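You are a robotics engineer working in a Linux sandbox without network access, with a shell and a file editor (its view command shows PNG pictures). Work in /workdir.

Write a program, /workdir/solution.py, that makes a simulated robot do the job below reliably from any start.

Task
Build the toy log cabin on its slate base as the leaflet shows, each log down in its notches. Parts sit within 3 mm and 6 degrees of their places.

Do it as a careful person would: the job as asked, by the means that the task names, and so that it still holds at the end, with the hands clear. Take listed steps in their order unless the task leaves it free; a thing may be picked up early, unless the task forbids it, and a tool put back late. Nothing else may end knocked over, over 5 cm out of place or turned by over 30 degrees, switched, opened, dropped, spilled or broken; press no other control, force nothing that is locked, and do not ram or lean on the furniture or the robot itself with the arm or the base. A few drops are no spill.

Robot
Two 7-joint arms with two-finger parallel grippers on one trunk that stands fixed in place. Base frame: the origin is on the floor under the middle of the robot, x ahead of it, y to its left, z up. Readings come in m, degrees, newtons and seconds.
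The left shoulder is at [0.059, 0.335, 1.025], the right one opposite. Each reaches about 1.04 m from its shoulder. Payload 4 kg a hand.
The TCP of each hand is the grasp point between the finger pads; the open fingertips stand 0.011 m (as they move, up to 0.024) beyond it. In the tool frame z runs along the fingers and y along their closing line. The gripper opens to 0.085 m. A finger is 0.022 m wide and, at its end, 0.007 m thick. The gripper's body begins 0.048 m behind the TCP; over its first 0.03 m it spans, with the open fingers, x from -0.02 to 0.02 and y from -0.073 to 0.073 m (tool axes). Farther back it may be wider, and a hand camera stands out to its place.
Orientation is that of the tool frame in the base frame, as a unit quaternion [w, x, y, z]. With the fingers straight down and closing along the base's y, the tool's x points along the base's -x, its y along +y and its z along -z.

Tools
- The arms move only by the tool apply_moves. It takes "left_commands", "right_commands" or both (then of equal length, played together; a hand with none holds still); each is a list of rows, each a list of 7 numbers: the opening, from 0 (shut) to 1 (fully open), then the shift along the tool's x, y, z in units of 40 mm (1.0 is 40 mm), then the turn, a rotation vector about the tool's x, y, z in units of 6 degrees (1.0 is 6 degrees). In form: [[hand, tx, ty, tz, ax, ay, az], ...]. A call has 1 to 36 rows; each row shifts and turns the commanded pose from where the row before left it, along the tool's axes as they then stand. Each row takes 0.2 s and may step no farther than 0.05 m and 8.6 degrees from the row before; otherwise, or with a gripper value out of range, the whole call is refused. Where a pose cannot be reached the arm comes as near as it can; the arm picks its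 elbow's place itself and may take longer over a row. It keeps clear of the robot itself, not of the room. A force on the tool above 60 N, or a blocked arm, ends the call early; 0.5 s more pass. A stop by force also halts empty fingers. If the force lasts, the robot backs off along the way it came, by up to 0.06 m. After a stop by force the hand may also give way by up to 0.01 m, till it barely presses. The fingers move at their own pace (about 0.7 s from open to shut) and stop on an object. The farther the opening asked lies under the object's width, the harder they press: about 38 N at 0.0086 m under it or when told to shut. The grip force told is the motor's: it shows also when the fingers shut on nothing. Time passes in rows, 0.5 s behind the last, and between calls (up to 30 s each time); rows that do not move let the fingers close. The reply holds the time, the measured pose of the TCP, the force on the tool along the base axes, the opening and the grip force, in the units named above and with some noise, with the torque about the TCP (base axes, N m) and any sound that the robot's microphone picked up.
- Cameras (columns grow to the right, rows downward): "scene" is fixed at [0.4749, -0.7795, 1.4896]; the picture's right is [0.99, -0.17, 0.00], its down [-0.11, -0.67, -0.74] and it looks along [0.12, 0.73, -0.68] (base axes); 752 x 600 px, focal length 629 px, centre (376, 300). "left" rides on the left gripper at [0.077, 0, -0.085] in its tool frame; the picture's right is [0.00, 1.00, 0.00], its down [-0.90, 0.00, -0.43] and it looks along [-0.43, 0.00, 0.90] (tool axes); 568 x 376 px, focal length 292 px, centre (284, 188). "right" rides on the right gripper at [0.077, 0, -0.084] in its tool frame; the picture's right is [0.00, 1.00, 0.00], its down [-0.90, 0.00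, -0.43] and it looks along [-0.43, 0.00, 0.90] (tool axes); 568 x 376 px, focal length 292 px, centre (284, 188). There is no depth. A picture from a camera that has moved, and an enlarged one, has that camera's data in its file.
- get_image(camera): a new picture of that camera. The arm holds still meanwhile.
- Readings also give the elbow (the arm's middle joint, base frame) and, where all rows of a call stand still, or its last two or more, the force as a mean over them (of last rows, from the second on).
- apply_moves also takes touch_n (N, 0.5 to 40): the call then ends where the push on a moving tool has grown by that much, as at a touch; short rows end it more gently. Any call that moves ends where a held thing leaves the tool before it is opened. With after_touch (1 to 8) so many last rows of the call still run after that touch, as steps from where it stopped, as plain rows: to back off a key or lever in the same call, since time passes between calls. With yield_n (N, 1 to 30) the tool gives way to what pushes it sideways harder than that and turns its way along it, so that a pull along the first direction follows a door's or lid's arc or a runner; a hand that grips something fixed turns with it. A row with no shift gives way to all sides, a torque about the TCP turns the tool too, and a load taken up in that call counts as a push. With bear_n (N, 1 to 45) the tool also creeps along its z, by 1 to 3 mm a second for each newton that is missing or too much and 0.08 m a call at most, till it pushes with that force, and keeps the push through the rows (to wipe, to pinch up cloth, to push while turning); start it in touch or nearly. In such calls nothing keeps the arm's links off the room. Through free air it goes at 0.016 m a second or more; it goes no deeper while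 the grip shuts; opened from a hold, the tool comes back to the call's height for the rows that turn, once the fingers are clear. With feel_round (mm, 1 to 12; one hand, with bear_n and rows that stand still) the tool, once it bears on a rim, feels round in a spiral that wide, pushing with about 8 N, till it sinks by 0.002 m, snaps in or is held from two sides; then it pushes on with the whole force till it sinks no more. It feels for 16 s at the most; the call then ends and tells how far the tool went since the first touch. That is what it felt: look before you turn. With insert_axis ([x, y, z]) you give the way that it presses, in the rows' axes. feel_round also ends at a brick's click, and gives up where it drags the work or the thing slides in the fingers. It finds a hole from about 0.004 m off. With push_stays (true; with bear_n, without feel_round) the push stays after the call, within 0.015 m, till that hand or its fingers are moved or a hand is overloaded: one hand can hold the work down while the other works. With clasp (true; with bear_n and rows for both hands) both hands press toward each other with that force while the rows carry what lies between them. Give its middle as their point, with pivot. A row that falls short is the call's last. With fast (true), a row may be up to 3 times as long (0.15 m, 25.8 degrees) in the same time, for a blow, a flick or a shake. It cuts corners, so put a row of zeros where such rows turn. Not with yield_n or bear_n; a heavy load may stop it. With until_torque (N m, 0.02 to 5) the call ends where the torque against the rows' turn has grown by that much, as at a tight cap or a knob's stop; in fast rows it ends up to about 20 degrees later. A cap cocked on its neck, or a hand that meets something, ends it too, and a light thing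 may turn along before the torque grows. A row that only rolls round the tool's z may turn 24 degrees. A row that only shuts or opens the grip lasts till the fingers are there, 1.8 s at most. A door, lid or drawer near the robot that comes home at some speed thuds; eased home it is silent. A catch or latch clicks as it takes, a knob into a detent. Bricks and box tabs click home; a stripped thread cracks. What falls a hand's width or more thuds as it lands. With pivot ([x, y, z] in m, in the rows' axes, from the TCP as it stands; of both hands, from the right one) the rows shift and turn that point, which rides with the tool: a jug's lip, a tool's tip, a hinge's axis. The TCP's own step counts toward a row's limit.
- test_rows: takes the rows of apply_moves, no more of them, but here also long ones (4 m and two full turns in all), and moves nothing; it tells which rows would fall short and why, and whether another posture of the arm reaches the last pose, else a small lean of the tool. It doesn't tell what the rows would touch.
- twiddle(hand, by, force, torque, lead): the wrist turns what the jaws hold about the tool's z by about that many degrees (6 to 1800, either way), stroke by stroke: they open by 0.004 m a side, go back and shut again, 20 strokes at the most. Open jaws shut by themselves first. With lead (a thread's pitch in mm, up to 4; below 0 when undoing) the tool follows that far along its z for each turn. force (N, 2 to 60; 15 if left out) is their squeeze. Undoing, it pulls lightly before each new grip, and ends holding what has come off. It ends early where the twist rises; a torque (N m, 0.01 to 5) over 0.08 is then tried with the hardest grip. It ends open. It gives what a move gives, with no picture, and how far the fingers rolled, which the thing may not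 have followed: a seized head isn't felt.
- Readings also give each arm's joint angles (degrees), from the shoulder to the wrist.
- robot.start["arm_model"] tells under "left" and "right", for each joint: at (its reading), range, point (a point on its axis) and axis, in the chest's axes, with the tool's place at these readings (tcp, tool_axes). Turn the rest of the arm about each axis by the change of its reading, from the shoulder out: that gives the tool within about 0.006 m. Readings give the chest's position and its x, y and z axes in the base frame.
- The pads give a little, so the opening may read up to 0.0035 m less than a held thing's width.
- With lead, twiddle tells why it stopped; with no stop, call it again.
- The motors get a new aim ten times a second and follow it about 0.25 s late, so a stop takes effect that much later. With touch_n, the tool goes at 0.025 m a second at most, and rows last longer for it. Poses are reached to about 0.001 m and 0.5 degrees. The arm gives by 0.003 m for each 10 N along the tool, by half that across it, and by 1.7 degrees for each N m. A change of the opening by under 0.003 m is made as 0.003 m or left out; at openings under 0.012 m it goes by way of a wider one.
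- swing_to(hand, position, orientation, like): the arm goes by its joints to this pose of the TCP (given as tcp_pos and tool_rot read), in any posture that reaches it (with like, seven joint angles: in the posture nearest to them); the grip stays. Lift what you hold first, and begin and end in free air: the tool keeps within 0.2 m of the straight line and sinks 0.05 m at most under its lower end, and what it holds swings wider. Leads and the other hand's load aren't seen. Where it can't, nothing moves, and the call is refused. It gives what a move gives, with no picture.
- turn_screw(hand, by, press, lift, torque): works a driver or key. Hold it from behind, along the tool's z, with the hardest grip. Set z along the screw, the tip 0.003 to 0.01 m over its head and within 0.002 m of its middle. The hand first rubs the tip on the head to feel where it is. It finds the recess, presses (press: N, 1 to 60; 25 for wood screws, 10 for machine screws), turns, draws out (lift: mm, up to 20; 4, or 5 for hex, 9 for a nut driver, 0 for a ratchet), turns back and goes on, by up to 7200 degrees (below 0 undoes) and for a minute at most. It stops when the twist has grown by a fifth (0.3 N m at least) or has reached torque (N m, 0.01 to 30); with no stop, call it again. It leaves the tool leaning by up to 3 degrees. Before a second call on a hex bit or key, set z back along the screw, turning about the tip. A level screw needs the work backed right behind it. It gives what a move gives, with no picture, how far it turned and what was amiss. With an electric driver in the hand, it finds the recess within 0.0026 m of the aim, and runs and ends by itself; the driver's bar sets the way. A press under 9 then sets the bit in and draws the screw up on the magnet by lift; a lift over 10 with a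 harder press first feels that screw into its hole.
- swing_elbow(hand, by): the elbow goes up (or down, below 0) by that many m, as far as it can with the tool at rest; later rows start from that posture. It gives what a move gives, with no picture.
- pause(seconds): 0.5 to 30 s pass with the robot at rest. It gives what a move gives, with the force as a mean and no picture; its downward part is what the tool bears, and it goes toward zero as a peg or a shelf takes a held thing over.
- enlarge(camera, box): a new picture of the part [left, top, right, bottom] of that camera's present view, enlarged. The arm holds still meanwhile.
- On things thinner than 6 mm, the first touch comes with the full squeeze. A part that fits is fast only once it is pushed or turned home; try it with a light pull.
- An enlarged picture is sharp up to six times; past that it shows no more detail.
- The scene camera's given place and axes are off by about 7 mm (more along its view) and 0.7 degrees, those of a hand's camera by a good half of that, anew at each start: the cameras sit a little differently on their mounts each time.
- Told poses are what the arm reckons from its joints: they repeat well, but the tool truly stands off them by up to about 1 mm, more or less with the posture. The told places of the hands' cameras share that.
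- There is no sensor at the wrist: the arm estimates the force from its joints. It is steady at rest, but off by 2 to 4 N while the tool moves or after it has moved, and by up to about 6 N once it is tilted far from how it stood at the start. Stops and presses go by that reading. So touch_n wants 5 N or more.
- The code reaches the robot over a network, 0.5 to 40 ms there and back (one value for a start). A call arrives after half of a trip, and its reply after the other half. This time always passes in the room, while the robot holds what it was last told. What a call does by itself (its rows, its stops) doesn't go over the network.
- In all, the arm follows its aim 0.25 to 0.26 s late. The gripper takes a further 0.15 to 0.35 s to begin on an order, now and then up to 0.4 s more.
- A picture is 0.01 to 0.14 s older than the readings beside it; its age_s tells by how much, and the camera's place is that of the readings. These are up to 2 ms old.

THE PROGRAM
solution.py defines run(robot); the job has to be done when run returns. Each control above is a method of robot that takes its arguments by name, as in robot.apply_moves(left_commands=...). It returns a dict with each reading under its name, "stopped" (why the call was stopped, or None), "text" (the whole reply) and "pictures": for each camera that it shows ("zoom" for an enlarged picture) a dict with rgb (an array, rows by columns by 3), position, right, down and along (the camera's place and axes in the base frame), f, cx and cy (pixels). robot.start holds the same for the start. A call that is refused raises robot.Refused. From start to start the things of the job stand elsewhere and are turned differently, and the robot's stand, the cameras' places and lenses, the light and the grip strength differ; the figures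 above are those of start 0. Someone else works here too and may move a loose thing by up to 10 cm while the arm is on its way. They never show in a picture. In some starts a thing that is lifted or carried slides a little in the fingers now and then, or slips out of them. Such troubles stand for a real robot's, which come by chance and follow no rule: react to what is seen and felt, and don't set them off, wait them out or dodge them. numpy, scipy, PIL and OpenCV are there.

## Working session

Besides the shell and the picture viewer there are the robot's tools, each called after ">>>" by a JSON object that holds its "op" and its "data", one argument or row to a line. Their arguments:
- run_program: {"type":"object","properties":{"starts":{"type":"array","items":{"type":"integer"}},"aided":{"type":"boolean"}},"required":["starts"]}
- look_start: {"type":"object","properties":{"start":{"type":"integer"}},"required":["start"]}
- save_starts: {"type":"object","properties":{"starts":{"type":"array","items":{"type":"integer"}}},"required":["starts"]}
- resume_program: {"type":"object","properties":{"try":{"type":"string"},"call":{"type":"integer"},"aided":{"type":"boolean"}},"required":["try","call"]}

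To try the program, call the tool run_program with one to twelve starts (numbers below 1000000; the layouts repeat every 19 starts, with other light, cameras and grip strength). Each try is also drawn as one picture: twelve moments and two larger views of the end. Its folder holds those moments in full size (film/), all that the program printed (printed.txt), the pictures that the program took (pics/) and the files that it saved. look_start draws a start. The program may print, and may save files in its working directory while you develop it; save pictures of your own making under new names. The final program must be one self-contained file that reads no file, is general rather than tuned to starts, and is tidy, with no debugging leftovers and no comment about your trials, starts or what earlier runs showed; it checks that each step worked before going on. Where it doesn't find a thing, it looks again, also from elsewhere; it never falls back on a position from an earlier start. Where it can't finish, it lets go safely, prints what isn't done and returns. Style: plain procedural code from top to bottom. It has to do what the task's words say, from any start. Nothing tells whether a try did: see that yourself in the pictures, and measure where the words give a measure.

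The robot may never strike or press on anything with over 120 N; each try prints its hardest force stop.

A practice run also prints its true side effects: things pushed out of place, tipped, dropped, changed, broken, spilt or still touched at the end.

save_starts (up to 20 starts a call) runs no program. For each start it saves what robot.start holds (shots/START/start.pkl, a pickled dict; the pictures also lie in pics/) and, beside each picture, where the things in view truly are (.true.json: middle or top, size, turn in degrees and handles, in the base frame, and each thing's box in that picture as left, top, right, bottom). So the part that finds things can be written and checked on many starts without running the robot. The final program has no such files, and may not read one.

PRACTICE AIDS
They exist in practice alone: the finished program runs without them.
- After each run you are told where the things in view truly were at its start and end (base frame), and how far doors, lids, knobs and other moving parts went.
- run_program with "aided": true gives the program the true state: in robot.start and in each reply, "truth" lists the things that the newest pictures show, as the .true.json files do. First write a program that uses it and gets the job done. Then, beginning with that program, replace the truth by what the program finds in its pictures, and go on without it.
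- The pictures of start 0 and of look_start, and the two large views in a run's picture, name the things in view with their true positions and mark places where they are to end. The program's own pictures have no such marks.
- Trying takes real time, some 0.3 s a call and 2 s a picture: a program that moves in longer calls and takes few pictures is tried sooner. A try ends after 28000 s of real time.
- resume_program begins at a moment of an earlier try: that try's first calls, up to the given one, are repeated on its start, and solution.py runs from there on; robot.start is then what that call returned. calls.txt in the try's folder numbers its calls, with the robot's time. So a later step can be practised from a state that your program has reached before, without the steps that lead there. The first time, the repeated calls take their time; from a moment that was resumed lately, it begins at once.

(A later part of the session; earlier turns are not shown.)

```bash
cd /workdir && for s in 1 2; do echo == $s; grep -v '~' runs/012_start$s/notes.txt | awk '/PLAN stone chimney/{f=1} f' | cut -c1-220; done
```

```text
== 1
 489 PLAN stone chimney right 1.7 [6. 6. 6.] [ 0.62 -0.4   0.88  2.9   9.57 73.13] [ 0.7  -0.09  0.9   9.88 -1.53 -8.81] 
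 494 short [-0.7 -3.0 1.3 -0.6 0.1 0.1] [-38.5, 48.0, -51.7, 72.6, 27.9, 70.9, 63.5] 
 495 pre 0.98 tool [-0.7 -0.1 -0.1 -0.0 0.1 -0.0] part [0.1 -0.0 -0.5 -0.0 -0.0 -0.2] #44
 500 grip 0.0261 [0.5, -1.0, -0.4] [0.3 -0.1 -0.3 -0.5 0.2 0.1] 
 505 load 1 0.92 0.87 tool [-1.4 0.3 0.3 0.0 0.2 -0.1] grip [-1.6 -0.1 -1.1 -0.1 0.3 -0.1] #45
 510 ready [-1.   2.2 10.5] [15.7, 54.0, -21.0, 50.1, 25.0, 70.6, -43.4] 
 511 touch [-1.5  1.9  6. ] [1.4, 0.8, -0.9] 
 514 slide [-1.1  1.7  5.9] [2.2, 2.3, 2.4] 
 516 slide [-0.4  0.   5.5] [4.0, 3.5, 2.2] 
 517 slide [ 0.  -2.5  5. ] [4.0, 4.0, 2.8] 
 519 press [ 0.  -3.3  4.8] [2.2, 4.2, 6.6] 
 521 press [-0.2 -3.2  4.7] [1.1, 4.0, 10.0] 
 522 press [-0.7 -3.3  4.7] [0.0, 3.9, 13.6] 
 524 press [-1.1 -3.2  4.6] [-1.1, 3.1, 16.2] 
 526 load 1 0.90 0.80 tool [-1.6 0.2 0.4 0.0 0.2 -0.1] grip [0.0 5.2 0.3 2.5 -0.0 -0.0] #46
 528 ready [-0.3  1.  10.2] [15.9, 56.4, -20.9, 44.5, 23.1, 75.7, -40.5] 
 529 touch [-0.5  1.3  6. ] [0.8, 0.5, -1.1] 
 532 slide [-0.4  1.3  5.7] [1.2, 0.3, 3.0] 
 534 slide [-0.4 -0.4  5.3] [2.9, 0.8, 0.9] 
 535 slide [-0.4 -2.   5. ] [2.9, 2.6, 1.1] 
 536 slide [-0.4 -2.3  5.1] [1.5, 1.9, 2.0] 
 538 slide [-0.1 -2.   5.5] [-1.1, 2.1, 2.9] 
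 540 slide [-0.5 -0.5  5.6] [-2.4, 2.6, 1.4] 
 541 slide [-0.6  2.2  5.8] [-3.2, 2.8, 1.5] 
 543 slide [-0.5  2.5  5.5] [-1.4, 3.0, 1.5] 
 544 slide [-0.6  2.4  5.4] [0.7, 3.1, 1.4] 
 546 slide [-0.5  1.5  5. ] [0.8, 0.9, 1.5] 
 547 slide [-0.2 -0.7  4.6] [1.0, 0.1, 0.6] 
 549 press [-0.3 -1.1  4.5] [-0.9, -1.3, 4.6] 
 550 press [-0.4 -1.4  4.4] [-1.9, -1.5, 7.4] 
 552 press [-0.7 -1.6  4.3] [-3.2, -0.7, 11.3] 
 554 press [-0.7 -1.6  4.3] [-5.3, -1.5, 15.5] 
 556 load 1 0.92 0.85 tool [-1.3 0.1 0.4 0.0 0.2 -0.1] grip [0.5 5.8 0.7 2.7 -0.2 -0.0] #47
 558 ready [-0.2  1.9  9.8] [16.2, 58.6, -20.2, 39.4, 21.0, 80.1, -39.2] 
 559 touch [-0.4  2.2  6.2] [-0.4, 1.3, 1.1] 
 562 slide [-0.7  1.8  5.7] [0.7, 1.4, 3.6] 
 564 slide [-0.8  0.2  5.5] [2.2, 2.7, 3.6] 
 566 slide [-0.2 -2.7  4.9] [2.3, 3.7, 3.7] 
 567 press [-0.5 -4.   4.4] [1.4, 3.7, 7.7] 
 569 press [-0.7 -4.4  4.3] [0.0, 2.9, 11.2] 
 571 press [-0.7 -4.5  4.2] [-1.4, 3.4, 15.0] 
 572 press [-1.1 -4.7  4.1] [-3.0, 1.9, 18.7] 
 612 survey {} 0.7402 
 612 PLAN stone chimney right 1.1 [6. 6. 6.] [ 0.7  -0.18  0.88  1.6   9.87 80.8 ] [ 0.7  -0.09  0.9   9.88 -1.53 -8.83] 
 624 short [-1.0 2.1 -2.2 -0.7 -0.0 0.3] [-5.9, 56.2, -42.2, 47.6, 25.9, 79.5, 57.5] 
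 625 pre 0.95 tool [0.0 -0.4 0.3 -0.1 0.0 -0.0] part [0.1 0.1 -0.2 -0.0 -0.0 -0.2] #48
 630 grip 0.0261 [0.1, -0.7, -0.2] [0.9 0.6 0.6 -0.5 0.1 0.2] 
 635 load 1 0.91 0.85 tool [-1.0 0.1 0.2 0.1 0.2 -0.0] grip [-1.5 0.6 -0.8 -0.1 0.1 -0.2] #49
 640 ready [ 0.   1.7 10.6] [17.0, 53.8, -17.3, 49.8, 21.7, 70.5, -41.7] 
 641 touch [-0.5  2.3  6. ] [0.6, 0.1, 1.2] 
 644 slide [-0.6  2.2  5.7] [2.5, 0.9, 3.0] 
 646 slide [-0.6 -2.   4.8] [3.0, 0.7, 2.5] 
 647 press [-0.6 -2.1  4.8] [1.8, 0.9, 6.1] 
 649 press [-0.8 -2.1  4.8] [-0.1, 0.8, 9.5] 
 651 press [-0.9 -2.2  4.7] [-2.5, -0.9, 14.3] 
 653 press [-0.9 -2.2  4.7] [-3.9, -1.3, 17.1] 
 654 load 1 0.90 0.83 tool [-1.2 -0.2 0.3 0.1 0.3 0.0] grip [0.2 4.5 0.1 2.2 -0.1 -0.1] #50
 659 ready [ 0.8  1.9 10.1] [17.0, 55.7, -17.2, 45.4, 20.1, 74.5, -39.3] 
 660 touch [-0.2  2.1  5.8] [0.4, 0.2, -1.1] 
 663 slide [-0.1  1.9  6. ] [2.4, -0.2, 0.7] 
 665 slide [ 0.1 -0.9  5.9] [2.9, -0.5, 0.8] 
 666 slide [ 0.1 -1.6  6. ] [2.8, -0.1, 0.5] 
 667 slide [-0.  -1.6  6. ] [2.8, -0.1, 0.6] 
 668 slide [ 0.5 -1.5  5.5] [1.3, -0.2, 2.1] 
 670 slide [ 0.  -1.4  5.5] [-1.8, -0.5, 3.1] 
 672 slide [-1.1  1.2  6. ] [-2.8, -1.2, 2.9] 
 673 slide [-1.1  1.2  5.9] [-0.8, -0.6, 2.4] 
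 674 slide [-1.   1.4  5.8] [-0.3, -0.8, 3.0] 
 676 slide [-0.8  1.6  5.7] [0.8, -1.0, 2.6] 
 677 slide [-0.7  0.8  5.5] [1.9, -2.0, 1.3] 
 678 slide [-0.3  0.2  5.7] [1.7, -1.8, 2.1] 
 680 slide [ 0.1 -0.9  5.6] [2.6, -0.9, 3.1] 
 681 slide [ 1.1 -1.6  5.7] [1.1, -0.1, 2.1] 
 683 load 1 0.92 0.87 tool [-1.0 0.2 0.2 0.1 0.2 -0.0] grip [0.8 -0.8 0.2 -0.4 -0.4 -0.1] #51
 685 ready [-0.7  1.6 10.2] [17.1, 55.0, -16.4, 46.8, 19.3, 73.0, -40.0] 
 686 touch [-0.9  1.7  5.7] [-0.1, 1.7, 0.3] 
 690 slide [-1.   1.9  5.5] [1.0, 2.4, 2.5] 
 691 slide [ 0.1 -1.6  5.1] [1.9, 2.0, 3.3] 
 692 slide [ 0.1 -1.8  5.1] [1.7, 2.1, 3.6] 
 693 slide [ 0.3 -1.7  5.1] [0.7, 1.6, 3.3] 
 695 slide [ 0.  -1.7  5.3] [-1.0, 1.4, 3.4] 
 696 slide [-0.1 -0.5  5.5] [-2.3, 2.0, 5.2] 
 698 slide [-0.1  1.6  5.6] [-3.6, 2.2, 5.6] 
 699 slide [-0.1  2.4  5.5] [-2.4, 2.2, 5.5] 
 701 slide [-0.1  2.3  5.3] [1.2, 2.3, 3.2] 
 703 slide [-0.8  1.7  5.4] [2.2, 0.8, 2.7] 
 704 slide [-0.8  0.1  5.3] [2.3, 0.6, 2.4] 
 705 slide [-0.7 -1.1  4.8] [2.4, 1.7, 2.3] 
 707 slide [-0.8 -1.2  4.9] [1.4, 2.5, 1.6] 
 708 slide [ 0.1 -1.4  5.2] [1.3, 3.6, 0.5] 
 748 survey {} 0.7401 
 748 PLAN stone chimney right 1.1 [6. 6. 6.] [ 0.7  -0.18  0.88  1.56  9.88 81.04] [ 0.7  -0.09  0.9   9.88 -1.53 -8.83] 
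 759 pre 0.93 tool [-0.2 -0.3 -0.2 -0.1 0.0 -0.0] part [0.0 -0.1 -0.3 -0.0 0.0 0.2] #52
 766 grip 0.0261 [0.7, -0.6, -0.2] [-0.2 0.1 0.6 -0.5 0.1 0.3] 
 771 load 1 0.90 0.76 tool [-1.0 0.3 0.2 0.1 0.3 -0.0] grip [-1.5 0.2 -0.2 -0.0 0.2 -0.3] #53
 773 ready [-0.9  1.5 10.3] [17.7, 53.6, -15.8, 50.0, 20.4, 70.0, -41.2] 
 774 touch [-1.1  1.4  6.2] [0.1, -0.5, 1.6] 
 777 slide [-1.5  1.8  6. ] [0.1, 0.3, 3.2] 
 779 slide [-0.3  0.   5.6] [2.7, 1.8, 2.0] 
 780 slide [-0.  -2.1  5.4] [2.5, 2.4, 2.3] 
 781 slide [-0.3 -2.4  5.4] [1.5, 2.6, 2.8] 
 783 slide [-0.2 -2.2  5.5] [-1.4, 3.2, 3.4] 
 785 slide [-0.1  0.2  5.8] [-4.1, 3.2, 4.0] 
 786 slide [-0.2  2.2  5.8] [-3.0, 2.6, 3.9] 
 788 slide [-0.6  2.   5.9] [-1.2, 1.9, 3.6] 
 789 slide [-0.2  1.9  5.7] [-0.3, 1.7, 3.2] 
 791 slide [-0.7  0.7  5. ] [1.4, 0.7, 3.1] 
 792 press [-0.7  0.4  5. ] [-0.9, -0.5, 6.6] 
 794 press [-0.7  0.5  5.1] [-2.9, -1.2, 10.1] 
 796 press [-0.5  0.6  4.9] [-2.9, -1.6, 13.5] 
 798 press [-0.9  0.6  4.8] [-3.3, -1.3, 17.1] 
 799 load 1 0.92 0.84 tool [-1.2 0.2 0.1 0.0 0.3 -0.0] grip [0.6 2.6 0.2 1.4 -0.3 0.0] #54
 803 ready [-0.8  2.  10.1] [17.4, 54.7, -15.5, 47.6, 18.8, 72.1, -39.5] 
 804 touch [-1.5  2.   6. ] [0.1, 0.7, -0.8] 
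 807 slide [-1.1  1.3  6. ] [-0.6, 0.1, 2.0] 
 808 slide [-0.3  0.9  5.3] [1.4, 0.7, 2.1] 
 810 slide [ 0.2 -2.9  4.7] [2.1, 2.4, 1.3] 
 812 press [ 0.3 -3.3  4.6] [0.9, 2.2, 4.8] 
 814 press [ 0.  -3.7  4.8] [-1.0, 1.9, 8.1] 
 815 press [-0.1 -3.5  4.8] [-2.8, 1.6, 12.5] 
 817 press [-0.2 -3.5  4.8] [-4.3, 0.8, 16.3] 
 819 load 1 0.90 0.86 tool [-0.9 0.0 0.3 0.1 0.2 -0.0] grip [-0.5 4.7 0.5 2.2 0.2 -0.2] #55
 823 ready [-1.   0.6 10.2] [17.6, 56.7, -15.1, 42.8, 17.3, 76.7, -38.2] 
 825 touch [-0.7  1.5  6.2] [-0.4, 1.4, 0.4] 
 828 slide [-1.   1.7  5.8] [-0.4, 2.0, 3.6] 
 829 slide [-0.6 -0.9  5.6] [0.8, 2.3, 2.5] 
 830 slide [-0.5 -1.6  5.5] [1.6, 2.8, 1.8] 
 832 slide [-0.7 -1.7  5.5] [1.5, 3.6, 1.9] 
 833 slide [-0.6 -1.7  5.7] [0.5, 4.2, 3.2] 
 835 slide [-0.8 -1.7  5.6] [-1.6, 4.1, 4.1] 
 837 slide [2.3 2.5 6.1] [-1.4, 3.5, 5.8] 
 838 slide [2.1 2.8 6. ] [-1.4, 1.0, 6.3] 
 840 slide [1.3 1.3 6. ] [0.4, -0.8, 4.5] 
 842 slide [-1.5  0.7  6. ] [-0.3, -2.2, 3.9] 
 844 slide [-2.3  0.7  5.7] [0.6, -1.3, 3.4] 
 845 slide [-1.9 -0.2  5.5] [0.9, 1.3, 1.5] 
 847 slide [-0.4 -1.3  5.2] [1.3, 2.9, 2.7] 
 849 press [-0.3 -1.6  5.2] [0.5, 2.9, 6.1] 
 850 press [-0.5 -1.5  5.1] [-1.1, 3.3, 9.2] 
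 852 press [-0.7 -1.6  5.1] [-2.2, 2.1, 12.9] 
 854 press [-1.1 -1.5  5. ] [-3.5, 1.0, 15.4] 
 893 survey {} 0.7401 
 893 PLAN stone chimney right 1.1 [6. 6. 6.] [ 0.7  -0.18  0.88  1.6   9.87 80.79] [ 0.7  -0.09  0.9   9.88 -1.54 -8.83] 
 905 pre 0.93 tool [-0.4 -0.3 0.2 -0.1 0.0 0.0] part [0.1 -0.0 -0.3 -0.0 -0.0 0.1] #56
 911 grip 0.0261 [-0.8, -0.7, -0.3] [0.1 0.6 0.4 -0.5 0.3 0.5] 
 917 load 1 0.92 0.78 tool [-1.2 -0.0 0.3 0.1 0.3 0.0] grip [-1.5 -0.1 -0.6 0.0 0.2 -0.3] #57
 918 ready [-0.7  0.9  9.8] [18.9, 53.5, -12.1, 49.5, 16.9, 70.1, -39.6] 
 920 touch [-1.5  0.6  6.2] [0.0, -0.3, 1.5] 
 922 slide [-0.5  0.5  5.9] [-1.3, -0.5, 4.7] 
 924 slide [-0.8  0.7  5.8] [1.0, 0.8, 3.1] 
 925 slide [-0.7 -0.7  5.4] [2.6, 1.6, 2.6] 
 926 slide [-0.8 -0.7  5.4] [2.5, 1.6, 2.6] 
 928 slide [-0.3 -1.1  5.5] [2.7, 2.8, 2.8] 
 929 slide [-0.7 -0.9  6. ] [0.4, 3.5, 4.1] 
 931 slide [-0.4 -0.6  6.3] [-2.5, 4.2, 5.3] 
 932 slide [1.5 1.8 6. ] [-0.9, 3.0, 4.8] 
 933 slide [1.8 1.7 5.7] [2.0, 1.9, 4.1] 
 935 slide [1.7 1.8 5.8] [0.9, -0.9, 4.2] 
 937 slide [-1.6  0.4  5.7] [1.1, -1.6, 3.1] 
 938 slide [-1.7 -0.1  5.8] [2.2, 0.3, 2.7] 
 940 slide [-1.  -0.8  5.2] [2.6, 1.1, 2.4] 
 942 slide [-0.4 -1.3  5.6] [2.2, 3.0, 1.2] 
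 944 load 1 0.94 0.87 tool [-1.4 0.1 0.1 0.0 0.3 -0.0] grip [-0.1 2.1 0.4 1.0 0.0 -0.2] #58
 946 ready [-0.6  0.4  9.8] [18.3, 54.3, -13.5, 47.9, 17.6, 71.7, -38.7] 
 947 touch [-0.9  0.4  6.2] [0.8, -0.7, 1.1] 
 950 slide [-1.   0.4  6.1] [0.0, -0.4, 4.9] 
 951 slide [-0.5  0.3  6.2] [1.4, 1.3, 4.2] 
 953 slide [-0.2 -1.   5.8] [3.4, 0.2, 2.4] 
 954 slide [-0.2 -1.   5.8] [3.4, 0.2, 2.5] 
 955 slide [-0.2 -1.   5.9] [2.1, 0.8, 3.0] 
 956 slide [-0.1 -0.7  6.1] [0.2, 1.6, 5.2] 
 958 slide [0.9 1.6 6.2] [-0.9, 1.1, 5.4] 
 959 slide [0.6 1.9 6.3] [1.1, 0.8, 4.6] 
 961 slide [0.6 1.7 6.2] [2.5, -0.4, 5.0] 
 962 slide [0.3 1.5 6.1] [2.8, -1.9, 4.8] 
 964 slide [-0.3 -0.   6.2] [2.5, -2.5, 4.9] 
 965 slide [-0.5 -0.   6.2] [2.3, -2.2, 5.0] 
 966 slide [-0.3  0.1  6.3] [1.9, -0.9, 5.0] 
 968 slide [-0.2 -0.8  6.5] [1.2, 0.1, 4.9] 
 969 load 1 0.88 0.85 tool [-0.9 0.3 0.1 0.1 0.2 0.0] grip [1.2 0.5 0.0 0.3 -0.5 -0.1] #59
 974 ready [-0.8  0.8  9.8] [18.4, 54.2, -12.9, 48.1, 16.6, 71.5, -39.4] 
 975 touch [-1.2  0.6  6.3] [0.2, -0.3, -0.2] 
 978 slide [-1.1  1.1  5.8] [1.0, 1.1, 3.2] 
 980 slide [-1.1  0.6  5.9] [3.0, 0.8, 3.1] 
 981 slide [ 0.8 -3.5  2.3] [2.1, 1.1, -2.0] 
 983 press [ 0.8 -3.6  0.7] [1.7, 1.2, -1.3] 
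 985 centre [ 0.6 -2.3 -0.3] [-1.3, 1.4, -0.5] 
 989 seat stone chimney [0.6 -0.4 -0.1 -0.0 -0.1 -0.1] 
 989 confirm 0.89 #60
 989 PLAN back roof right 4.6 [6. 6. 6.] [  0.88  -0.36   0.77  45.85 -19.94 -23.5 ] [ 0.75  0.02  0.89 21.74 -3.38 -8.83] 
 994 pre 0.94 tool [-0.2 -0.4 0.3 0.1 0.0 0.0] part [-0.0 0.0 0.0 0.0 -0.0 -0.0] #61
 999 grip 0.0121 [-1.4, 0.2, 1.2] [0.6 1.0 0.1 0.1 0.1 0.3] 
1004 load 1 0.88 1.00 tool [-0.4 -0.6 -0.3 -0.0 0.0 -0.0] grip [0.6 -0.0 -0.7 -0.3 0.3 0.0] #62
1007 ready [-0.4  0.  10.4] [30.3, 63.1, -6.3, 32.9, 21.4, 68.2, -46.8] 
1009 touch [-0.6  0.2  0.1] [0.1, -0.3, 2.2] 
1010 centre [-0.3  0.8 -0. ] [-0.4, 0.7, 3.6] 
1014 seat back roof [0.2 -4.4 0.6 -0.1 -0.3 -0.3] 
1014 confirm 0.92 #63
1040 survey {'roof': 1} 0.7402 
1068 survey {'roof': 1} 0.7403 
1068 PLAN back roof right 15.0 [6. 6. 6.] [ 0.67 -0.36  0.77 44.99 -0.78 -0.99] [ 0.74  0.02  0.89 16.8  -2.6  -8.79] 
1079 pre 0.93 tool [-0.2 -0.5 -0.0 0.1 0.0 0.0] part [-0.0 -0.0 0.0 -0.0 0.0 -0.0] #64
1084 grip 0.0121 [-0.7, 0.6, -0.1] [0.5 0.4 0.3 0.2 0.6 0.2] 
1089 load 1 0.86 1.00 tool [-0.7 -0.1 -0.3 -0.0 0.1 -0.0] grip [-0.5 0.1 -0.7 0.1 -0.3 0.2] #65
1091 short [2.9 0.3 -4.0 0.1 0.6 0.1] [33.6, 65.6, 13.7, 23.7, -1.6, 77.1, -38.3] 
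1092 short [2.7 0.2 -3.8 0.2 0.7 0.2] [33.7, 65.4, 13.7, 24.2, -1.6, 76.7, -38.4] 
1093 short [2.3 0.0 -3.7 0.2 0.9 0.3] [33.8, 65.0, 13.7, 25.2, -1.5, 75.9, -38.5] 
1093 ready [-0.6  0.1 14.8] [33.8, 65.0, 13.7, 25.2, -1.5, 75.9, -38.5] 
1094 touch [ 1.3  0.6 15. ] [-1.2, 0.9, 2.4] 
1098 slide [ 1.   0.1 13.9] [2.4, 0.9, 4.5] 
1099 slide [-1.8 -0.3 13.5] [3.2, 0.1, 3.5] 
1101 press [-2.  -0.1 13.4] [3.8, -0.1, 6.1] 
1102 press [-2.4 -0.3 13.1] [6.0, -0.3, 8.3] 
1104 press [-2.6 -0.2 13. ] [6.7, -0.6, 11.1] 
1106 press [-2.7 -0.  13. ] [8.3, -0.6, 13.0] 
1108 load 1 0.85 1.00 tool [-0.6 -0.2 -0.1 0.0 0.0 -0.0] grip [-0.1 -0.0 -0.2 -0.0 0.7 -0.2] #66
1112 ready [ 0.7 -0.2 12.8] [34.2, 63.9, 13.6, 28.3, -1.1, 73.4, -38.1] 
1113 touch [ 0.4 -0.2 12.9] [0.5, 0.4, -0.5] 
1116 slide [ 0.1  0.8 13. ] [1.5, 1.1, 2.1] 
1117 slide [-0.5  0.1 12.9] [2.5, 0.7, 1.1] 
1118 slide [-1.1 -0.3 13. ] [3.1, 0.4, 1.9] 
1119 slide [-3.3 -0.9 12.8] [3.2, -1.1, 2.0] 
1121 load 1 0.87 1.00 tool [-0.5 -0.1 -0.4 0.0 0.0 -0.1] grip [-0.1 0.0 -0.1 -0.0 0.4 0.0] #67
1125 ready [-0.3  0.3 13. ] [34.7, 64.1, 14.1, 27.9, -0.7, 73.8, -39.4] 
1126 touch [ 0.2  0.5 13.4] [-0.5, 1.7, 1.2] 
1129 slide [ 0.7  0.5 13.1] [2.0, 2.1, 4.0] 
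1130 slide [-0.3 -0.5 12.8] [2.8, 1.7, 3.0] 
1132 slide [-1.4 -1.2 13.1] [3.0, 0.8, 2.9] 
1133 slide [-2.6 -1.  13.1] [3.1, 0.5, 2.5] 
1175 survey {'roof': 1} 0.741 
1203 survey {'roof': 1} 0.7411 
1203 PLAN back roof right 4.7 [6. 6. 6.] [ 0.66 -0.2   0.77  7.91 49.37 80.9 ] [ 0.75  0.02  0.89 21.76 -3.21 -8.38] 
1216 pre 0.93 tool [0.5 -0.2 -0.8 -0.0 -0.0 -0.1] part [-0.1 0.0 -0.0 -0.0 0.0 0.0] #68
1222 grip 0.0121 [-1.0, -1.1, -0.9] [0.7 1.3 0.3 -0.5 0.0 0.0] 
1229 load 1 0.88 0.99 tool [-0.9 -0.0 -1.2 0.2 -0.1 -0.2] grip [-0.2 0.2 -0.8 0.0 -0.3 -0.1] #69
1233 ready [ 0.6 -0.4 12.8] [33.8, 62.9, 6.9, 32.8, 9.2, 67.5, -42.7] 
1234 touch [ 0.6  0.  12.9] [0.8, -0.5, 1.6] 
1237 slide [-0.   0.8 12.7] [2.3, 0.7, 3.9] 
1238 slide [-0.3  0.5 12.7] [3.7, 0.8, 3.6] 
1240 slide [-1.9 -0.7 12.8] [3.6, 1.0, 3.0] 
1241 slide [-2.4 -0.9 12.7] [3.9, 0.5, 3.2] 
1242 load 1 0.88 1.00 tool [-0.7 -0.3 -1.1 0.1 -0.0 -0.3] grip [-0.2 -0.1 -0.0 -0.2 0.8 -0.2] #70
1246 ready [-0.5  0.6 12.9] [33.8, 61.5, 6.8, 35.9, 9.2, 64.8, -42.7] 
1247 touch [ 0.2  0.9 13.3] [0.9, 0.0, -0.5] 
1250 slide [ 0.8  0.2 12.9] [3.0, 0.1, 3.2] 
1251 slide [-0.3 -0.9 13. ] [5.1, 0.6, 2.4] 
1253 slide [-2.5 -1.3 13. ] [4.6, -0.2, 1.8] 
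1254 slide [-2.7 -1.1 12.9] [3.3, -1.3, 2.7] 
1256 load 1 0.87 0.99 tool [-0.9 -0.5 -1.3 0.1 -0.1 -0.3] grip [-0.1 -0.1 -0.1 -0.0 0.5 -0.0] #71
1260 ready [ 0.3 -0.4 12.9] [34.5, 61.7, 7.8, 35.8, 9.6, 64.9, -44.2] 
1261 touch [ 0.5 -0.5 13.1] [0.9, -0.9, 0.5] 
1264 slide [ 0.5 -0.4 12.9] [1.8, -1.5, 4.3] 
1265 slide [ 0.2 -0.4 12.9] [3.6, -1.1, 3.2] 
1266 slide [-1.1 -0.2 12.9] [4.3, -1.5, 3.8] 
1268 slide [-3.3  0.1 12.7] [5.0, -0.8, 3.6] 
1302 short [-1.8 1.1 -2.3 -0.4 -0.2 0.4] [-6.5, 28.0, -53.9, 98.5, 49.2, 53.4, -66.6] 
1311 survey {'roof': 1} 0.7409 
1324 short [1.6 0.8 2.7 -0.4 -0.2 0.4] [-29.9, 53.3, -56.3, 56.7, 48.0, 63.4, -15.3] 
1341 survey {'roof': 1} 0.7408 
1341 PLAN back roof right 4.7 [6. 6. 6.] [ 0.66 -0.2   0.77  7.79 49.39 81.03] [ 0.75  0.02  0.89 21.77 -3.17 -8.28] 
1355 pre 0.92 tool [0.3 -0.6 -1.0 -0.1 -0.0 -0.2] part [-0.0 0.0 0.0 -0.0 0.0 0.1] #72
1361 grip 0.0121 [2.1, -3.0, -0.6] [0.5 0.8 -0.1 -0.6 0.1 -0.4] 
1368 load 1 0.88 1.00 tool [-1.2 -0.2 -1.1 0.2 -0.1 -0.3] grip [-0.2 0.2 -0.8 -0.2 -0.2 0.0] #73
1372 ready [ 0.4 -0.1 12.9] [31.9, 62.8, -0.7, 33.0, 16.7, 67.7, -45.1] 
1374 touch [ 0.3  0.1 13.2] [1.6, -0.5, -0.4] 
1376 slide [ 0.2  0.7 12.8] [2.6, 0.1, 1.7] 
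1378 slide [-1.1 -0.3 12.7] [3.4, -1.1, 1.2] 
1379 slide [-2.  -0.7 12.6] [3.7, -1.1, 1.8] 
1380 slide [-2.2 -0.6 12.6] [3.2, -1.8, 1.8] 
1381 load 1 0.86 1.00 tool [-0.7 -0.2 -1.2 0.1 -0.0 -0.4] grip [-0.2 0.0 -0.0 -0.2 0.9 -0.1] #74
1383 short [2.3 -0.8 -2.2 0.1 0.4 0.1] [32.0, 62.1, -0.5, 34.6, 16.5, 66.3, -44.9] 
1384 short [2.1 -0.3 -2.3 0.3 0.6 0.3] [32.0, 61.7, -0.4, 35.6, 16.6, 65.4, -45.3] 
1385 ready [-0.1  0.3 12.9] [32.0, 61.7, -0.4, 35.7, 16.7, 65.3, -45.3] 
1387 touch [ 0.6  0.4 13.3] [1.8, 0.1, 0.8] 
1390 slide [ 0.6  0.2 13.1] [3.7, 0.3, 3.6] 
1391 slide [-0.2 -0.6 13.4] [4.4, -0.7, 2.8] 
1392 slide [-1.5 -0.9 13.2] [4.1, -1.3, 2.7] 
1393 slide [-3.2 -0.7 13.1] [4.1, -2.1, 2.5] 
1395 load 1 0.85 1.00 tool [-0.8 -0.3 -1.2 0.2 -0.1 -0.3] grip [-0.1 -0.1 -0.0 -0.3 0.6 -0.1] #75
1397 short [2.2 -0.0 -2.4 -0.1 0.4 0.5] [32.6, 61.9, 0.4, 35.2, 16.7, 65.9, -46.4] 
1398 short [2.2 0.1 -2.2 -0.0 0.5 0.5] [32.6, 61.9, 0.4, 35.3, 16.7, 65.7, -46.5] 
1399 short [2.1 0.2 -2.2 0.1 0.6 0.5] [32.6, 61.7, 0.5, 35.9, 16.8, 65.3, -46.7] 
1399 ready [-0.1 -0.1 13.2] [32.6, 61.7, 0.5, 35.9, 16.8, 65.3, -46.7] 
1400 touch [ 0.4 -0.1 13.4] [0.1, -0.1, 0.7] 
1403 slide [ 0.7 -0.1 13.2] [2.4, -0.2, 3.3] 
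1404 slide [ 0.5 -0.1 13.1] [4.0, -0.6, 2.3] 
1406 slide [-1.8 -0.6 13.1] [4.2, -0.6, 2.8] 
1407 slide [-2.7 -0.5 13.5] [4.1, -1.0, 3.0] 
1441 short [-2.1 0.9 -3.1 -0.6 -0.0 0.6] [-6.8, 27.9, -54.4, 98.7, 49.5, 53.5, -66.8] 
1447 short [1.5 1.0 2.4 -0.6 -0.0 0.6] [-31.3, 47.7, -56.6, 69.2, 48.0, 58.5, -23.4] 
1451 survey {'roof': 1} 0.7404 
1479 survey {'roof': 1} 0.7404 
1488 END cpu 117 
== 2
 482 PLAN stone chimney right 2.2 [6. 6. 6.] [ 0.57 -0.45  0.88 -1.52  9.88 98.73] [ 0.69 -0.05  0.9   9.94 -1.06 -6.11] 
 488 pre 1.00 tool [0.9 -0.1 0.4 -0.0 -0.2 0.0] part [-0.1 -0.2 -0.2 -0.0 -0.0 0.2] #44
 493 grip 0.026 [-0.4, 0.2, 2.9] [-0.2 1.4 0.3 0.3 -0.0 -0.3] 
 498 load 1 0.90 0.90 tool [0.7 0.4 -0.0 0.1 -0.2 0.0] grip [0.4 -0.2 -0.2 -0.0 0.2 0.1] #45
 501 ready [ 0.2 -0.3  9.7] [17.2, 56.1, -26.3, 47.6, 29.1, 72.6, -44.1] 
 502 touch [0.2 0.3 6.4] [0.5, 1.5, 1.7] 
 504 slide [0.1 0.3 6.4] [0.6, 0.2, 5.7] 
 506 slide [0.3 0.3 6.5] [2.7, 0.4, 4.2] 
 507 slide [-0.2 -1.7  6.3] [3.5, -0.4, 4.4] 
 508 slide [-0.2 -1.9  6.3] [2.3, -0.3, 4.7] 
 510 slide [-0.2 -1.7  6.1] [0.3, -0.3, 5.1] 
 512 slide [-0.3 -0.9  6.2] [-1.7, 0.8, 4.8] 
 513 slide [-0.3  2.   5.4] [-2.6, 1.3, 4.4] 
 515 slide [-0.2  2.5  5.5] [-0.4, 1.4, 3.8] 
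 516 slide [-0.2  2.1  5.9] [1.4, 1.0, 5.1] 
 518 slide [-0.1  1.8  5.9] [2.6, -0.6, 5.2] 
 519 slide [-0.1  0.5  6.1] [2.8, -1.2, 5.5] 
 520 slide [-0.2  0.3  6.1] [3.1, -0.4, 5.1] 
 521 slide [-0.3 -1.1  6. ] [3.6, 0.6, 5.2] 
 523 slide [-0.4 -1.4  6.1] [3.6, 2.4, 4.8] 
 524 load 1 0.91 0.90 tool [0.7 0.6 0.0 0.1 -0.1 0.1] grip [-0.4 -2.9 0.2 -1.4 0.2 -0.0] #46
 527 ready [ 0.5 -0.2 10.2] [17.6, 55.0, -25.0, 49.7, 28.9, 70.4, -44.3] 
 528 touch [-0.  -0.   6.3] [-0.6, 0.4, 1.4] 
 530 slide [-0.1 -0.1  6.2] [-0.9, 0.1, 5.9] 
 532 slide [ 0.2 -0.1  6.2] [-0.1, -0.5, 5.3] 
 533 slide [0.  0.4 6.6] [1.3, 0.6, 4.7] 
 534 slide [ 0.8 -1.8  6.2] [1.4, 0.2, 5.3] 
 536 slide [ 0.5 -2.   6.3] [-1.0, -1.2, 5.6] 
 537 slide [ 0.5 -1.1  5.8] [-2.6, -1.4, 6.3] 
 539 slide [-0.3  2.2  5.1] [-3.3, -0.6, 5.0] 
 541 press [-0.6  3.7  4.9] [-3.2, -1.0, 7.1] 
 542 press [-0.7  5.9  4.3] [-2.5, -1.8, 10.5] 
 544 press [-0.1  7.9  3.8] [-1.8, -1.9, 12.2] 
 546 press [ 0.2 10.5  2.7] [-1.0, -2.4, 14.9] 
 548 load 1 0.80 0.94 tool [0.6 0.2 -0.2 0.1 -0.0 0.0] grip [0.2 -5.9 1.1 -3.2 -0.1 0.1] #47
 552 ready [-0.5  0.2 10. ] [18.6, 52.7, -22.7, 55.1, 29.7, 65.1, -47.7] 
 554 touch [-0.6 -0.1  5.5] [-0.8, 0.8, 2.4] 
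 556 slide [-0.3  0.3  5.5] [-0.1, 0.8, 5.2] 
 557 slide [-0.3  0.3  5.6] [0.8, 0.4, 5.3] 
 559 slide [-0.4 -0.3  5.7] [2.5, 1.0, 5.5] 
 560 slide [-0.2 -0.5  5.8] [2.7, 1.0, 5.4] 
 561 slide [-0.1 -0.4  5.7] [2.7, 1.8, 5.3] 
 562 slide [-0.1 -0.3  5.7] [1.3, 1.2, 5.7] 
 564 slide [ 0.2 -0.5  5.5] [-0.9, 0.7, 6.2] 
 565 slide [ 0.2 -0.4  5.5] [-1.5, 0.4, 6.7] 
 566 slide [-0.1 -0.4  5.4] [-2.0, -0.4, 6.4] 
 567 slide [0.  0.1 5.4] [-2.7, -1.9, 6.7] 
 568 slide [-0.   0.2  5.4] [-2.6, -1.9, 6.4] 
 569 slide [-0.   0.2  5.4] [-2.6, -1.9, 6.4] 
 570 slide [-0.3  0.3  5.4] [-2.1, -0.2, 5.7] 
 572 slide [-0.4  0.3  5.2] [-0.9, 1.5, 5.2] 
 613 survey {} 0.7398 
 613 PLAN stone chimney right 1.1 [6. 6. 6.] [ 0.67 -0.14  0.88 19.91 -1.94 -5.56] [ 0.7  -0.05  0.89  2.14 19.89 83.87] 
 624 pre 0.93 tool [-0.0 -0.6 0.3 0.0 0.0 0.0] part [-0.0 0.1 -0.2 -0.0 0.0 -0.4] #48
 629 grip 0.03 [-1.2, 0.1, 3.0] [-0.6 -0.1 0.5 0.3 -0.2 -0.3] 
 635 load 1 0.90 0.91 tool [0.2 0.7 0.0 -0.1 0.2 -0.0] grip [-0.5 1.1 -0.5 0.3 -0.2 -0.1] #49
 636 ready [0.4 0.  9.6] [-2.1, 65.5, -60.2, 46.8, 37.0, 74.6, 49.9] 
 638 touch [0.4 0.1 7. ] [-1.6, -1.1, 2.8] 
 640 slide [0.4 0.1 6.8] [-1.7, -2.1, 6.2] 
 642 slide [0.2 0.1 6.9] [-1.4, -2.8, 6.5] 
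 643 slide [-1.  -1.5  6.9] [0.4, -2.4, 6.3] 
 644 slide [-1.  -1.3  6.9] [0.5, -0.8, 6.2] 
 646 slide [-1.  -1.6  6.9] [-0.2, 0.0, 5.7] 
 647 slide [-0.5 -1.3  6.6] [-2.7, 0.3, 5.6] 
 649 slide [0.3 1.6 6.3] [-3.7, 0.4, 5.9] 
 650 slide [0.6 1.7 6.6] [-2.4, 0.3, 5.2] 
 652 slide [0.5 1.7 6.7] [-1.7, -1.4, 4.7] 
 654 slide [-1.   1.5  6.9] [-0.9, -2.8, 4.4] 
 655 slide [-1.   1.4  6.9] [1.0, -2.9, 5.1] 
 656 slide [-0.9  0.9  6.8] [1.8, -1.8, 4.4] 
 658 slide [ 0.4 -2.2  6.9] [1.8, 0.1, 4.4] 
 660 slide [ 0.3 -2.2  6.8] [0.4, 1.1, 4.8] 
 661 load 1 0.89 0.92 tool [0.3 0.1 0.6 -0.0 0.2 -0.0] grip [-1.5 -0.6 0.2 -0.3 0.7 -0.1] #50
 664 ready [-0.6 -0.5 10.2] [-1.6, 65.2, -59.1, 46.0, 36.3, 75.0, 50.7] 
 666 touch [-0.6 -0.5  6.5] [-0.2, -1.2, 2.1] 
 668 slide [-0.4 -0.4  6.5] [-0.4, -1.8, 6.5] 
 670 slide [-0.6 -0.5  6.5] [0.4, -1.1, 6.2] 
 671 slide [-0.5 -0.4  6.4] [1.2, 0.1, 5.8] 
 672 slide [-0.5 -0.3  6.6] [1.4, 0.6, 5.7] 
 673 slide [-0.4 -0.4  6.5] [0.0, 1.3, 5.7] 
 674 slide [-0.2 -0.4  6.3] [-0.9, 1.8, 5.5] 
 676 slide [0.7 0.5 6.3] [-3.0, 1.3, 4.8] 
 677 slide [0.6 0.7 6.3] [-3.0, 0.7, 5.0] 
 678 slide [0.4 0.3 6.4] [-2.3, -0.2, 6.2] 
 680 slide [0.3 0.6 6.4] [-2.2, -2.2, 6.6] 
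 681 slide [0.5 0.6 6.4] [-2.2, -2.3, 6.5] 
 682 slide [-0.7  0.8  6.5] [-1.3, -2.6, 6.4] 
 683 slide [-0.7  0.7  6.5] [0.2, -1.0, 6.2] 
 685 slide [0.4 0.1 6.4] [0.4, 1.7, 6.0] 
 687 load 1 0.88 0.94 tool [0.3 0.3 0.5 -0.0 0.2 -0.1] grip [-0.2 -0.5 -0.2 -0.2 0.1 0.2] #51
 689 ready [ 0.5 -1.2  9.6] [-1.2, 64.8, -57.6, 46.1, 35.2, 74.7, 50.1] 
 690 touch [ 0.5 -1.2  6.3] [-1.4, -0.1, 2.6] 
 693 slide [-0.  -1.1  6.3] [-2.4, -1.4, 7.0] 
 694 slide [-0.  -1.1  6.3] [-2.4, -1.4, 6.9] 
 695 slide [ 0.3 -1.1  6.3] [-1.8, -1.1, 6.6] 
 696 slide [ 0.3 -1.1  6.3] [-1.8, -1.0, 6.7] 
 697 slide [-0.1 -0.5  6.2] [-3.6, -1.4, 6.7] 
 698 slide [-0.4  2.9  2.8] [-2.6, -0.4, 0.1] 
 700 press [-0.2  2.1 -0.4] [-2.9, -0.9, 0.8] 
 702 centre [-0.4  2.1  0.1] [-0.7, -0.7, 0.9] 
 706 seat stone chimney [0.0 1.0 -0.1 0.1 0.3 0.4] 
 706 confirm 0.98 #52
 706 PLAN back roof right 12.0 [6. 6. 6.] [ 0.79 -0.36  0.77 49.94  2.39  2.74] [ 0.74  0.06  0.89 21.87 -2.35 -6.13] 
 712 pre 0.93 tool [0.4 -1.0 0.0 0.1 0.1 -0.0] part [0.2 -0.0 -0.1 -0.0 0.0 0.0] #53
 719 grip 0.012 [-0.7, 2.2, 4.2] [0.7 -0.4 -0.5 0.3 0.1 -0.3] 
 724 load 1 0.90 0.99 tool [0.1 0.3 -0.5 0.2 -0.1 -0.0] grip [1.2 -0.0 -0.2 -0.1 -0.4 0.3] #54
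 728 ready [-0.3 -0.5  9.6] [36.0, 65.2, 4.0, 27.9, 10.9, 70.4, -42.2] 
 729 touch [ 0.1 -0.2  0.4] [2.8, 0.3, 4.6] 
 730 centre [-0.8  0.1  0.4] [1.3, 0.5, 5.5] 
 734 seat back roof [-2.1 3.3 2.4 1.6 1.6 1.2] 
 734 confirm 0.56 #55
 760 survey {'roof': 1} 0.7398 
 789 survey {'roof': 1} 0.74 
 789 PLAN back roof right 17.9 [6. 6. 6.] [ 0.68 -0.39  0.77 49.89  3.31  3.8 ] [ 0.74  0.06  0.89 21.87 -2.35 -6.13] 
 800 pre 0.92 tool [-0.0 -0.8 -0.0 0.0 0.1 -0.0] part [0.0 0.0 -0.0 0.0 0.0 -0.0] #56
 805 grip 0.012 [-2.2, 1.5, 4.1] [0.7 -0.2 -0.7 0.0 0.0 -0.0] 
 811 load 1 0.91 0.99 tool [-0.3 0.5 -0.9 0.2 -0.1 -0.1] grip [1.5 -0.1 0.0 -0.0 -0.4 0.3] #57
 812 short [3.3 0.9 -4.4 0.2 0.3 -0.3] [42.6, 67.2, 39.2, 26.4, -23.7, 73.4, -33.3] 
 814 short [2.9 1.0 -4.5 0.3 0.6 -0.3] [42.9, 66.9, 39.3, 27.4, -23.6, 72.6, -33.3] 
 815 short [2.7 0.6 -4.2 0.3 0.8 -0.2] [43.2, 66.7, 39.3, 28.0, -23.5, 72.0, -33.3] 
 815 ready [-1.  -0.4 15.1] [43.2, 66.7, 39.3, 28.0, -23.5, 72.0, -33.3] 
 816 touch [-1.1  0.1 15.2] [-0.3, 1.5, 1.9] 
 819 slide [-0.9 -0.1 15. ] [1.8, 1.6, 4.8] 
 820 slide [-0.9 -0.1 15. ] [0.5, 0.8, 5.2] 
 821 slide [-1.  -0.1 14.9] [1.9, 1.7, 4.9] 
 822 slide [-2.1 -0.5 14.9] [3.0, 1.8, 3.3] 
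 824 short [0.1 -0.1 -0.3 0.3 1.3 -0.1] [41.9, 67.5, 38.9, 24.4, -23.1, 73.9, -33.9] 
 825 load 1 0.90 0.98 tool [-0.1 0.4 -0.7 0.1 -0.1 -0.0] grip [-0.3 -0.0 -0.1 -0.1 1.1 -0.2] #58
 826 short [2.7 -0.1 -3.8 0.1 0.3 0.1] [44.0, 65.6, 38.7, 31.3, -22.8, 69.2, -32.7] 
 828 short [2.6 0.1 -3.7 0.1 0.4 0.0] [44.1, 65.4, 38.7, 31.7, -22.8, 68.9, -32.6] 
 829 short [2.6 0.1 -3.6 0.2 0.6 0.0] [44.2, 65.3, 38.7, 32.1, -22.7, 68.5, -32.6] 
 829 ready [-0.8 -0.  14.5] [44.2, 65.3, 38.7, 32.1, -22.7, 68.5, -32.6] 
 830 touch [ 0.6 -0.1 15.1] [0.2, 1.2, 1.6] 
 833 slide [ 1.1  0.1 14.8] [2.1, 1.7, 4.3] 
 834 slide [-0.  -0.6 14.7] [3.8, 1.2, 3.5] 
 836 slide [-1.4 -0.5 14.8] [4.4, 0.8, 3.6] 
 837 slide [-2.8 -0.6 14.5] [4.6, 0.3, 3.8] 
 838 short [2.6 -0.4 2.3 -0.0 -0.2 0.0] [40.9, 68.5, 38.2, 21.7, -22.5, 75.4, -34.6] 
 840 load 1 0.88 0.99 tool [0.0 0.3 -0.6 0.1 -0.2 -0.0] grip [-0.1 0.0 -0.1 0.1 0.6 -0.0] #59
 841 short [3.1 -0.2 -3.6 0.3 0.2 -0.1] [44.2, 65.7, 38.5, 31.2, -21.8, 69.2, -33.7] 
 842 short [3.0 -0.0 -3.5 0.6 0.3 -0.1] [44.4, 65.4, 38.4, 31.9, -21.8, 68.5, -33.5] 
 844 short [2.9 0.1 -3.4 0.7 0.6 0.0] [44.7, 65.2, 38.5, 32.8, -21.7, 67.8, -33.5] 
 844 ready [-0.6  0.3 14.6] [44.7, 65.2, 38.5, 32.8, -21.7, 67.8, -33.5] 
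 845 touch [ 1.3  0.1 14.9] [1.1, 2.2, 2.8] 
 848 slide [ 0.7  0.4 14.9] [1.3, 1.7, 3.6] 
 849 slide [ 0.3 -0.7 14.8] [2.1, 1.9, 3.9] 
 850 slide [-2.  -0.8 14.7] [3.0, 0.7, 3.1] 
 852 slide [-2.5 -0.8 14.6] [4.2, 0.8, 3.5] 
 894 survey {'roof': 1} 0.7399 
 923 survey {'roof': 1} 0.7402 
 923 PLAN back roof right 5.5 [6. 6. 6.] [ 0.72 -0.17  0.77  4.82 49.77 84.47] [ 0.74  0.06  0.89 21.88 -2.32 -6.04] 
 936 pre 0.97 tool [1.2 0.2 0.5 0.2 -0.1 0.0] part [0.0 0.0 0.0 0.0 -0.0 -0.1] #60
 942 grip 0.012 [-1.2, -0.7, 3.4] [0.3 -0.6 -0.3 0.3 0.2 -0.1] 
 949 load 1 0.93 0.95 tool [-0.1 0.5 -0.8 0.2 -0.1 -0.1] grip [-0.1 -0.1 -0.1 0.1 -0.5 0.2] #61
 950 short [2.8 -1.4 -3.7 0.2 0.1 0.1] [39.7, 66.2, 23.2, 26.1, -7.9, 71.7, -37.6] 
 952 short [2.6 -1.0 -3.8 0.4 0.4 0.0] [39.9, 65.6, 23.1, 27.5, -7.8, 70.6, -37.5] 
 953 short [2.3 -0.6 -3.6 0.7 0.7 0.1] [40.1, 65.1, 23.1, 28.8, -7.8, 69.5, -37.4] 
 953 ready [-0.9  1.  14.3] [40.1, 65.1, 23.1, 28.8, -7.8, 69.5, -37.4] 
 954 touch [-1.1  0.8 14.6] [0.2, 0.3, 2.5] 
 957 slide [-0.9  0.7 14.5] [0.6, 0.1, 6.5] 
 958 slide [-0.9  0.6 14.5] [1.8, 1.0, 6.4] 
 959 slide [-1.4 -0.6 14.7] [2.9, 1.7, 5.2] 
 960 slide [-2.2 -1.2 14.8] [4.4, 0.8, 4.9] 
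 962 short [0.6 0.3 -1.2 0.7 1.0 0.1] [39.3, 65.7, 23.0, 25.9, -7.6, 71.2, -37.3] 
 963 load 1 0.92 1.00 tool [0.2 0.0 -0.9 0.2 -0.2 -0.1] grip [-0.2 -0.1 -0.1 -0.2 1.0 -0.3] #62
 964 short [3.3 -0.4 -3.8 0.3 0.4 0.1] [40.6, 63.9, 22.9, 32.0, -7.3, 66.8, -37.0] 
 966 short [3.1 -0.4 -3.7 0.4 0.5 0.2] [40.7, 63.8, 22.9, 32.4, -7.2, 66.4, -37.1] 
 967 short [3.1 -0.2 -3.6 0.5 0.7 0.2] [40.8, 63.4, 23.0, 33.3, -7.1, 65.6, -37.1] 
 967 ready [-0.5  0.5 14.9] [40.8, 63.4, 23.0, 33.3, -7.1, 65.6, -37.1] 
 968 touch [ 0.3  0.5 15.4] [0.2, 0.8, 2.2] 
 971 slide [ 1.1 -0.3 15. ] [3.0, 1.8, 3.7] 
 972 slide [-0.1 -0.6 15. ] [4.0, 1.1, 3.1] 
 974 slide [-2.  -0.9 14.9] [4.2, 0.6, 3.2] 
 975 slide [-2.4 -0.7 15. ] [3.9, 0.3, 2.8] 
 976 load 1 0.92 0.99 tool [-0.0 0.2 -0.9 0.2 -0.1 -0.1] grip [-0.1 0.1 -0.1 0.2 0.7 0.2] #63
 978 short [4.3 0.4 -2.1 0.2 0.2 0.2] [40.8, 64.7, 23.4, 30.5, -6.5, 67.9, -38.6] 
 979 short [3.8 0.5 -2.8 0.2 0.5 0.2] [41.2, 64.2, 23.5, 31.7, -6.3, 66.9, -38.8] 
 980 short [3.6 0.5 -2.7 0.2 0.7 0.2] [41.4, 64.1, 23.6, 32.2, -6.2, 66.5, -38.9] 
 980 ready [ 0.5 -0.3 14.8] [41.4, 64.1, 23.6, 32.2, -6.2, 66.5, -38.9] 
 982 touch [ 0.1  0.1 15.1] [0.5, -0.3, 1.6] 
 984 slide [ 0.3  0.1 15. ] [2.1, -1.1, 3.9] 
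 985 slide [ 0.1  0.1 14.9] [3.6, -0.9, 3.3] 
 987 slide [-1.8 -0.2 14.7] [4.4, -0.8, 3.2] 
 988 slide [-2.6  0.2 14.8] [4.7, -0.9, 2.5] 
1030 survey {'roof': 1} 0.7398 
1058 survey {'roof': 1} 0.7402 
1058 PLAN back roof right 5.4 [6. 6. 6.] [ 0.72 -0.17  0.77  5.07 49.74 84.18] [ 0.74  0.06  0.89 21.88 -2.3  -5.99] 
1071 pre 0.94 tool [0.8 0.4 0.3 0.1 -0.1 -0.0] part [0.0 0.0 0.0 0.0 0.0 0.0] #64
1077 grip 0.012 [-1.9, -1.7, 3.8] [-0.0 0.5 -0.8 -0.2 -0.0 0.2] 
1084 load 1 0.92 1.00 tool [0.4 0.6 -1.0 0.2 -0.2 -0.1] grip [-0.6 -0.0 0.0 -0.0 -0.3 0.1] #65
1086 short [3.6 0.5 -3.1 0.2 0.2 -0.0] [37.0, 65.6, 9.7, 26.3, 5.5, 71.2, -41.0] 
1087 short [3.3 0.6 -3.2 0.4 0.5 0.0] [37.1, 65.2, 9.7, 27.4, 5.6, 70.4, -41.2] 
1088 short [3.2 0.6 -3.2 0.5 0.9 0.0] [37.3, 64.8, 9.8, 28.6, 5.7, 69.4, -41.5] 
1088 ready [ 0.1 -0.3 14.8] [37.3, 64.8, 9.8, 28.6, 5.7, 69.4, -41.5] 
1090 touch [ 0.2  0.2 15.4] [1.3, 0.9, 2.2] 
1092 slide [ 0.6  0.7 15.3] [3.0, 0.6, 4.9] 
1094 slide [-0.6 -0.6 15.1] [3.5, 1.6, 4.5] 
1095 slide [-1.4 -0.6 15.2] [3.7, 0.8, 4.6] 
1096 slide [-2.6 -0.5 15.2] [4.8, 0.1, 4.0] 
1098 load 1 0.92 0.93 tool [-0.1 1.0 -0.7 0.1 -0.1 -0.1] grip [-0.2 -0.0 -0.1 0.1 0.7 -0.1] #66
1100 short [3.5 -0.1 -2.7 -0.0 0.3 0.2] [37.4, 65.0, 10.0, 28.0, 5.8, 69.7, -41.4] 
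1101 short [3.4 0.1 -2.8 -0.0 0.4 0.2] [37.4, 64.8, 10.0, 28.6, 5.8, 69.2, -41.5] 
1102 short [3.1 0.2 -2.8 0.1 0.8 0.4] [37.6, 64.3, 10.1, 29.9, 6.0, 68.1, -41.7] 
1102 ready [ 0.2 -0.1 14.4] [37.6, 64.3, 10.1, 29.9, 6.0, 68.1, -41.7] 
1103 touch [-0.1 -0.3 15. ] [1.3, 1.5, 3.3] 
1106 slide [ 0.4  0.5 15.1] [2.4, 1.6, 4.9] 
1107 slide [-0.4 -0.1 14.6] [3.5, 1.4, 4.8] 
1109 slide [-2.  -0.6 14.8] [3.8, 1.3, 4.2] 
1110 slide [-3.5 -0.5 14.9] [3.3, 0.8, 4.3] 
1111 load 1 0.92 0.99 tool [0.0 0.7 -0.9 0.2 -0.2 -0.1] grip [-0.1 -0.0 -0.1 0.0 0.9 -0.1] #67
1113 short [3.3 -0.9 -2.9 -0.1 0.2 0.3] [38.1, 64.9, 10.7, 28.7, 6.4, 69.2, -42.8] 
1114 short [2.9 -0.3 -3.1 0.2 0.4 0.4] [38.2, 64.4, 10.8, 29.9, 6.4, 68.3, -42.9] 
1115 short [3.3 -0.2 -3.4 0.3 0.5 0.4] [38.3, 64.2, 10.8, 30.4, 6.5, 67.8, -43.0] 
1115 ready [-0.3  0.4 14.9] [38.3, 64.2, 10.8, 30.4, 6.5, 67.8, -43.0] 
1116 touch [ 0.4 -0.3 15.3] [0.6, 1.2, 2.9] 
1119 slide [ 0.7 -0.2 15. ] [2.2, 1.3, 5.2] 
1121 slide [-0.6 -0.6 14.8] [3.5, 0.2, 4.2] 
1122 slide [-2.4 -0.7 14.9] [3.8, 0.8, 4.3] 
1123 slide [-2.8 -0.4 14.8] [3.2, 0.1, 5.0] 
1160 short [0.4 -2.2 2.7 0.4 -0.4 -0.4] [1.1, 49.4, -48.0, 59.6, 52.3, 66.1, -46.5] 
1166 survey {'roof': 1} 0.7396 
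1195 survey {'roof': 1} 0.7402 
1204 END cpu 103 
```

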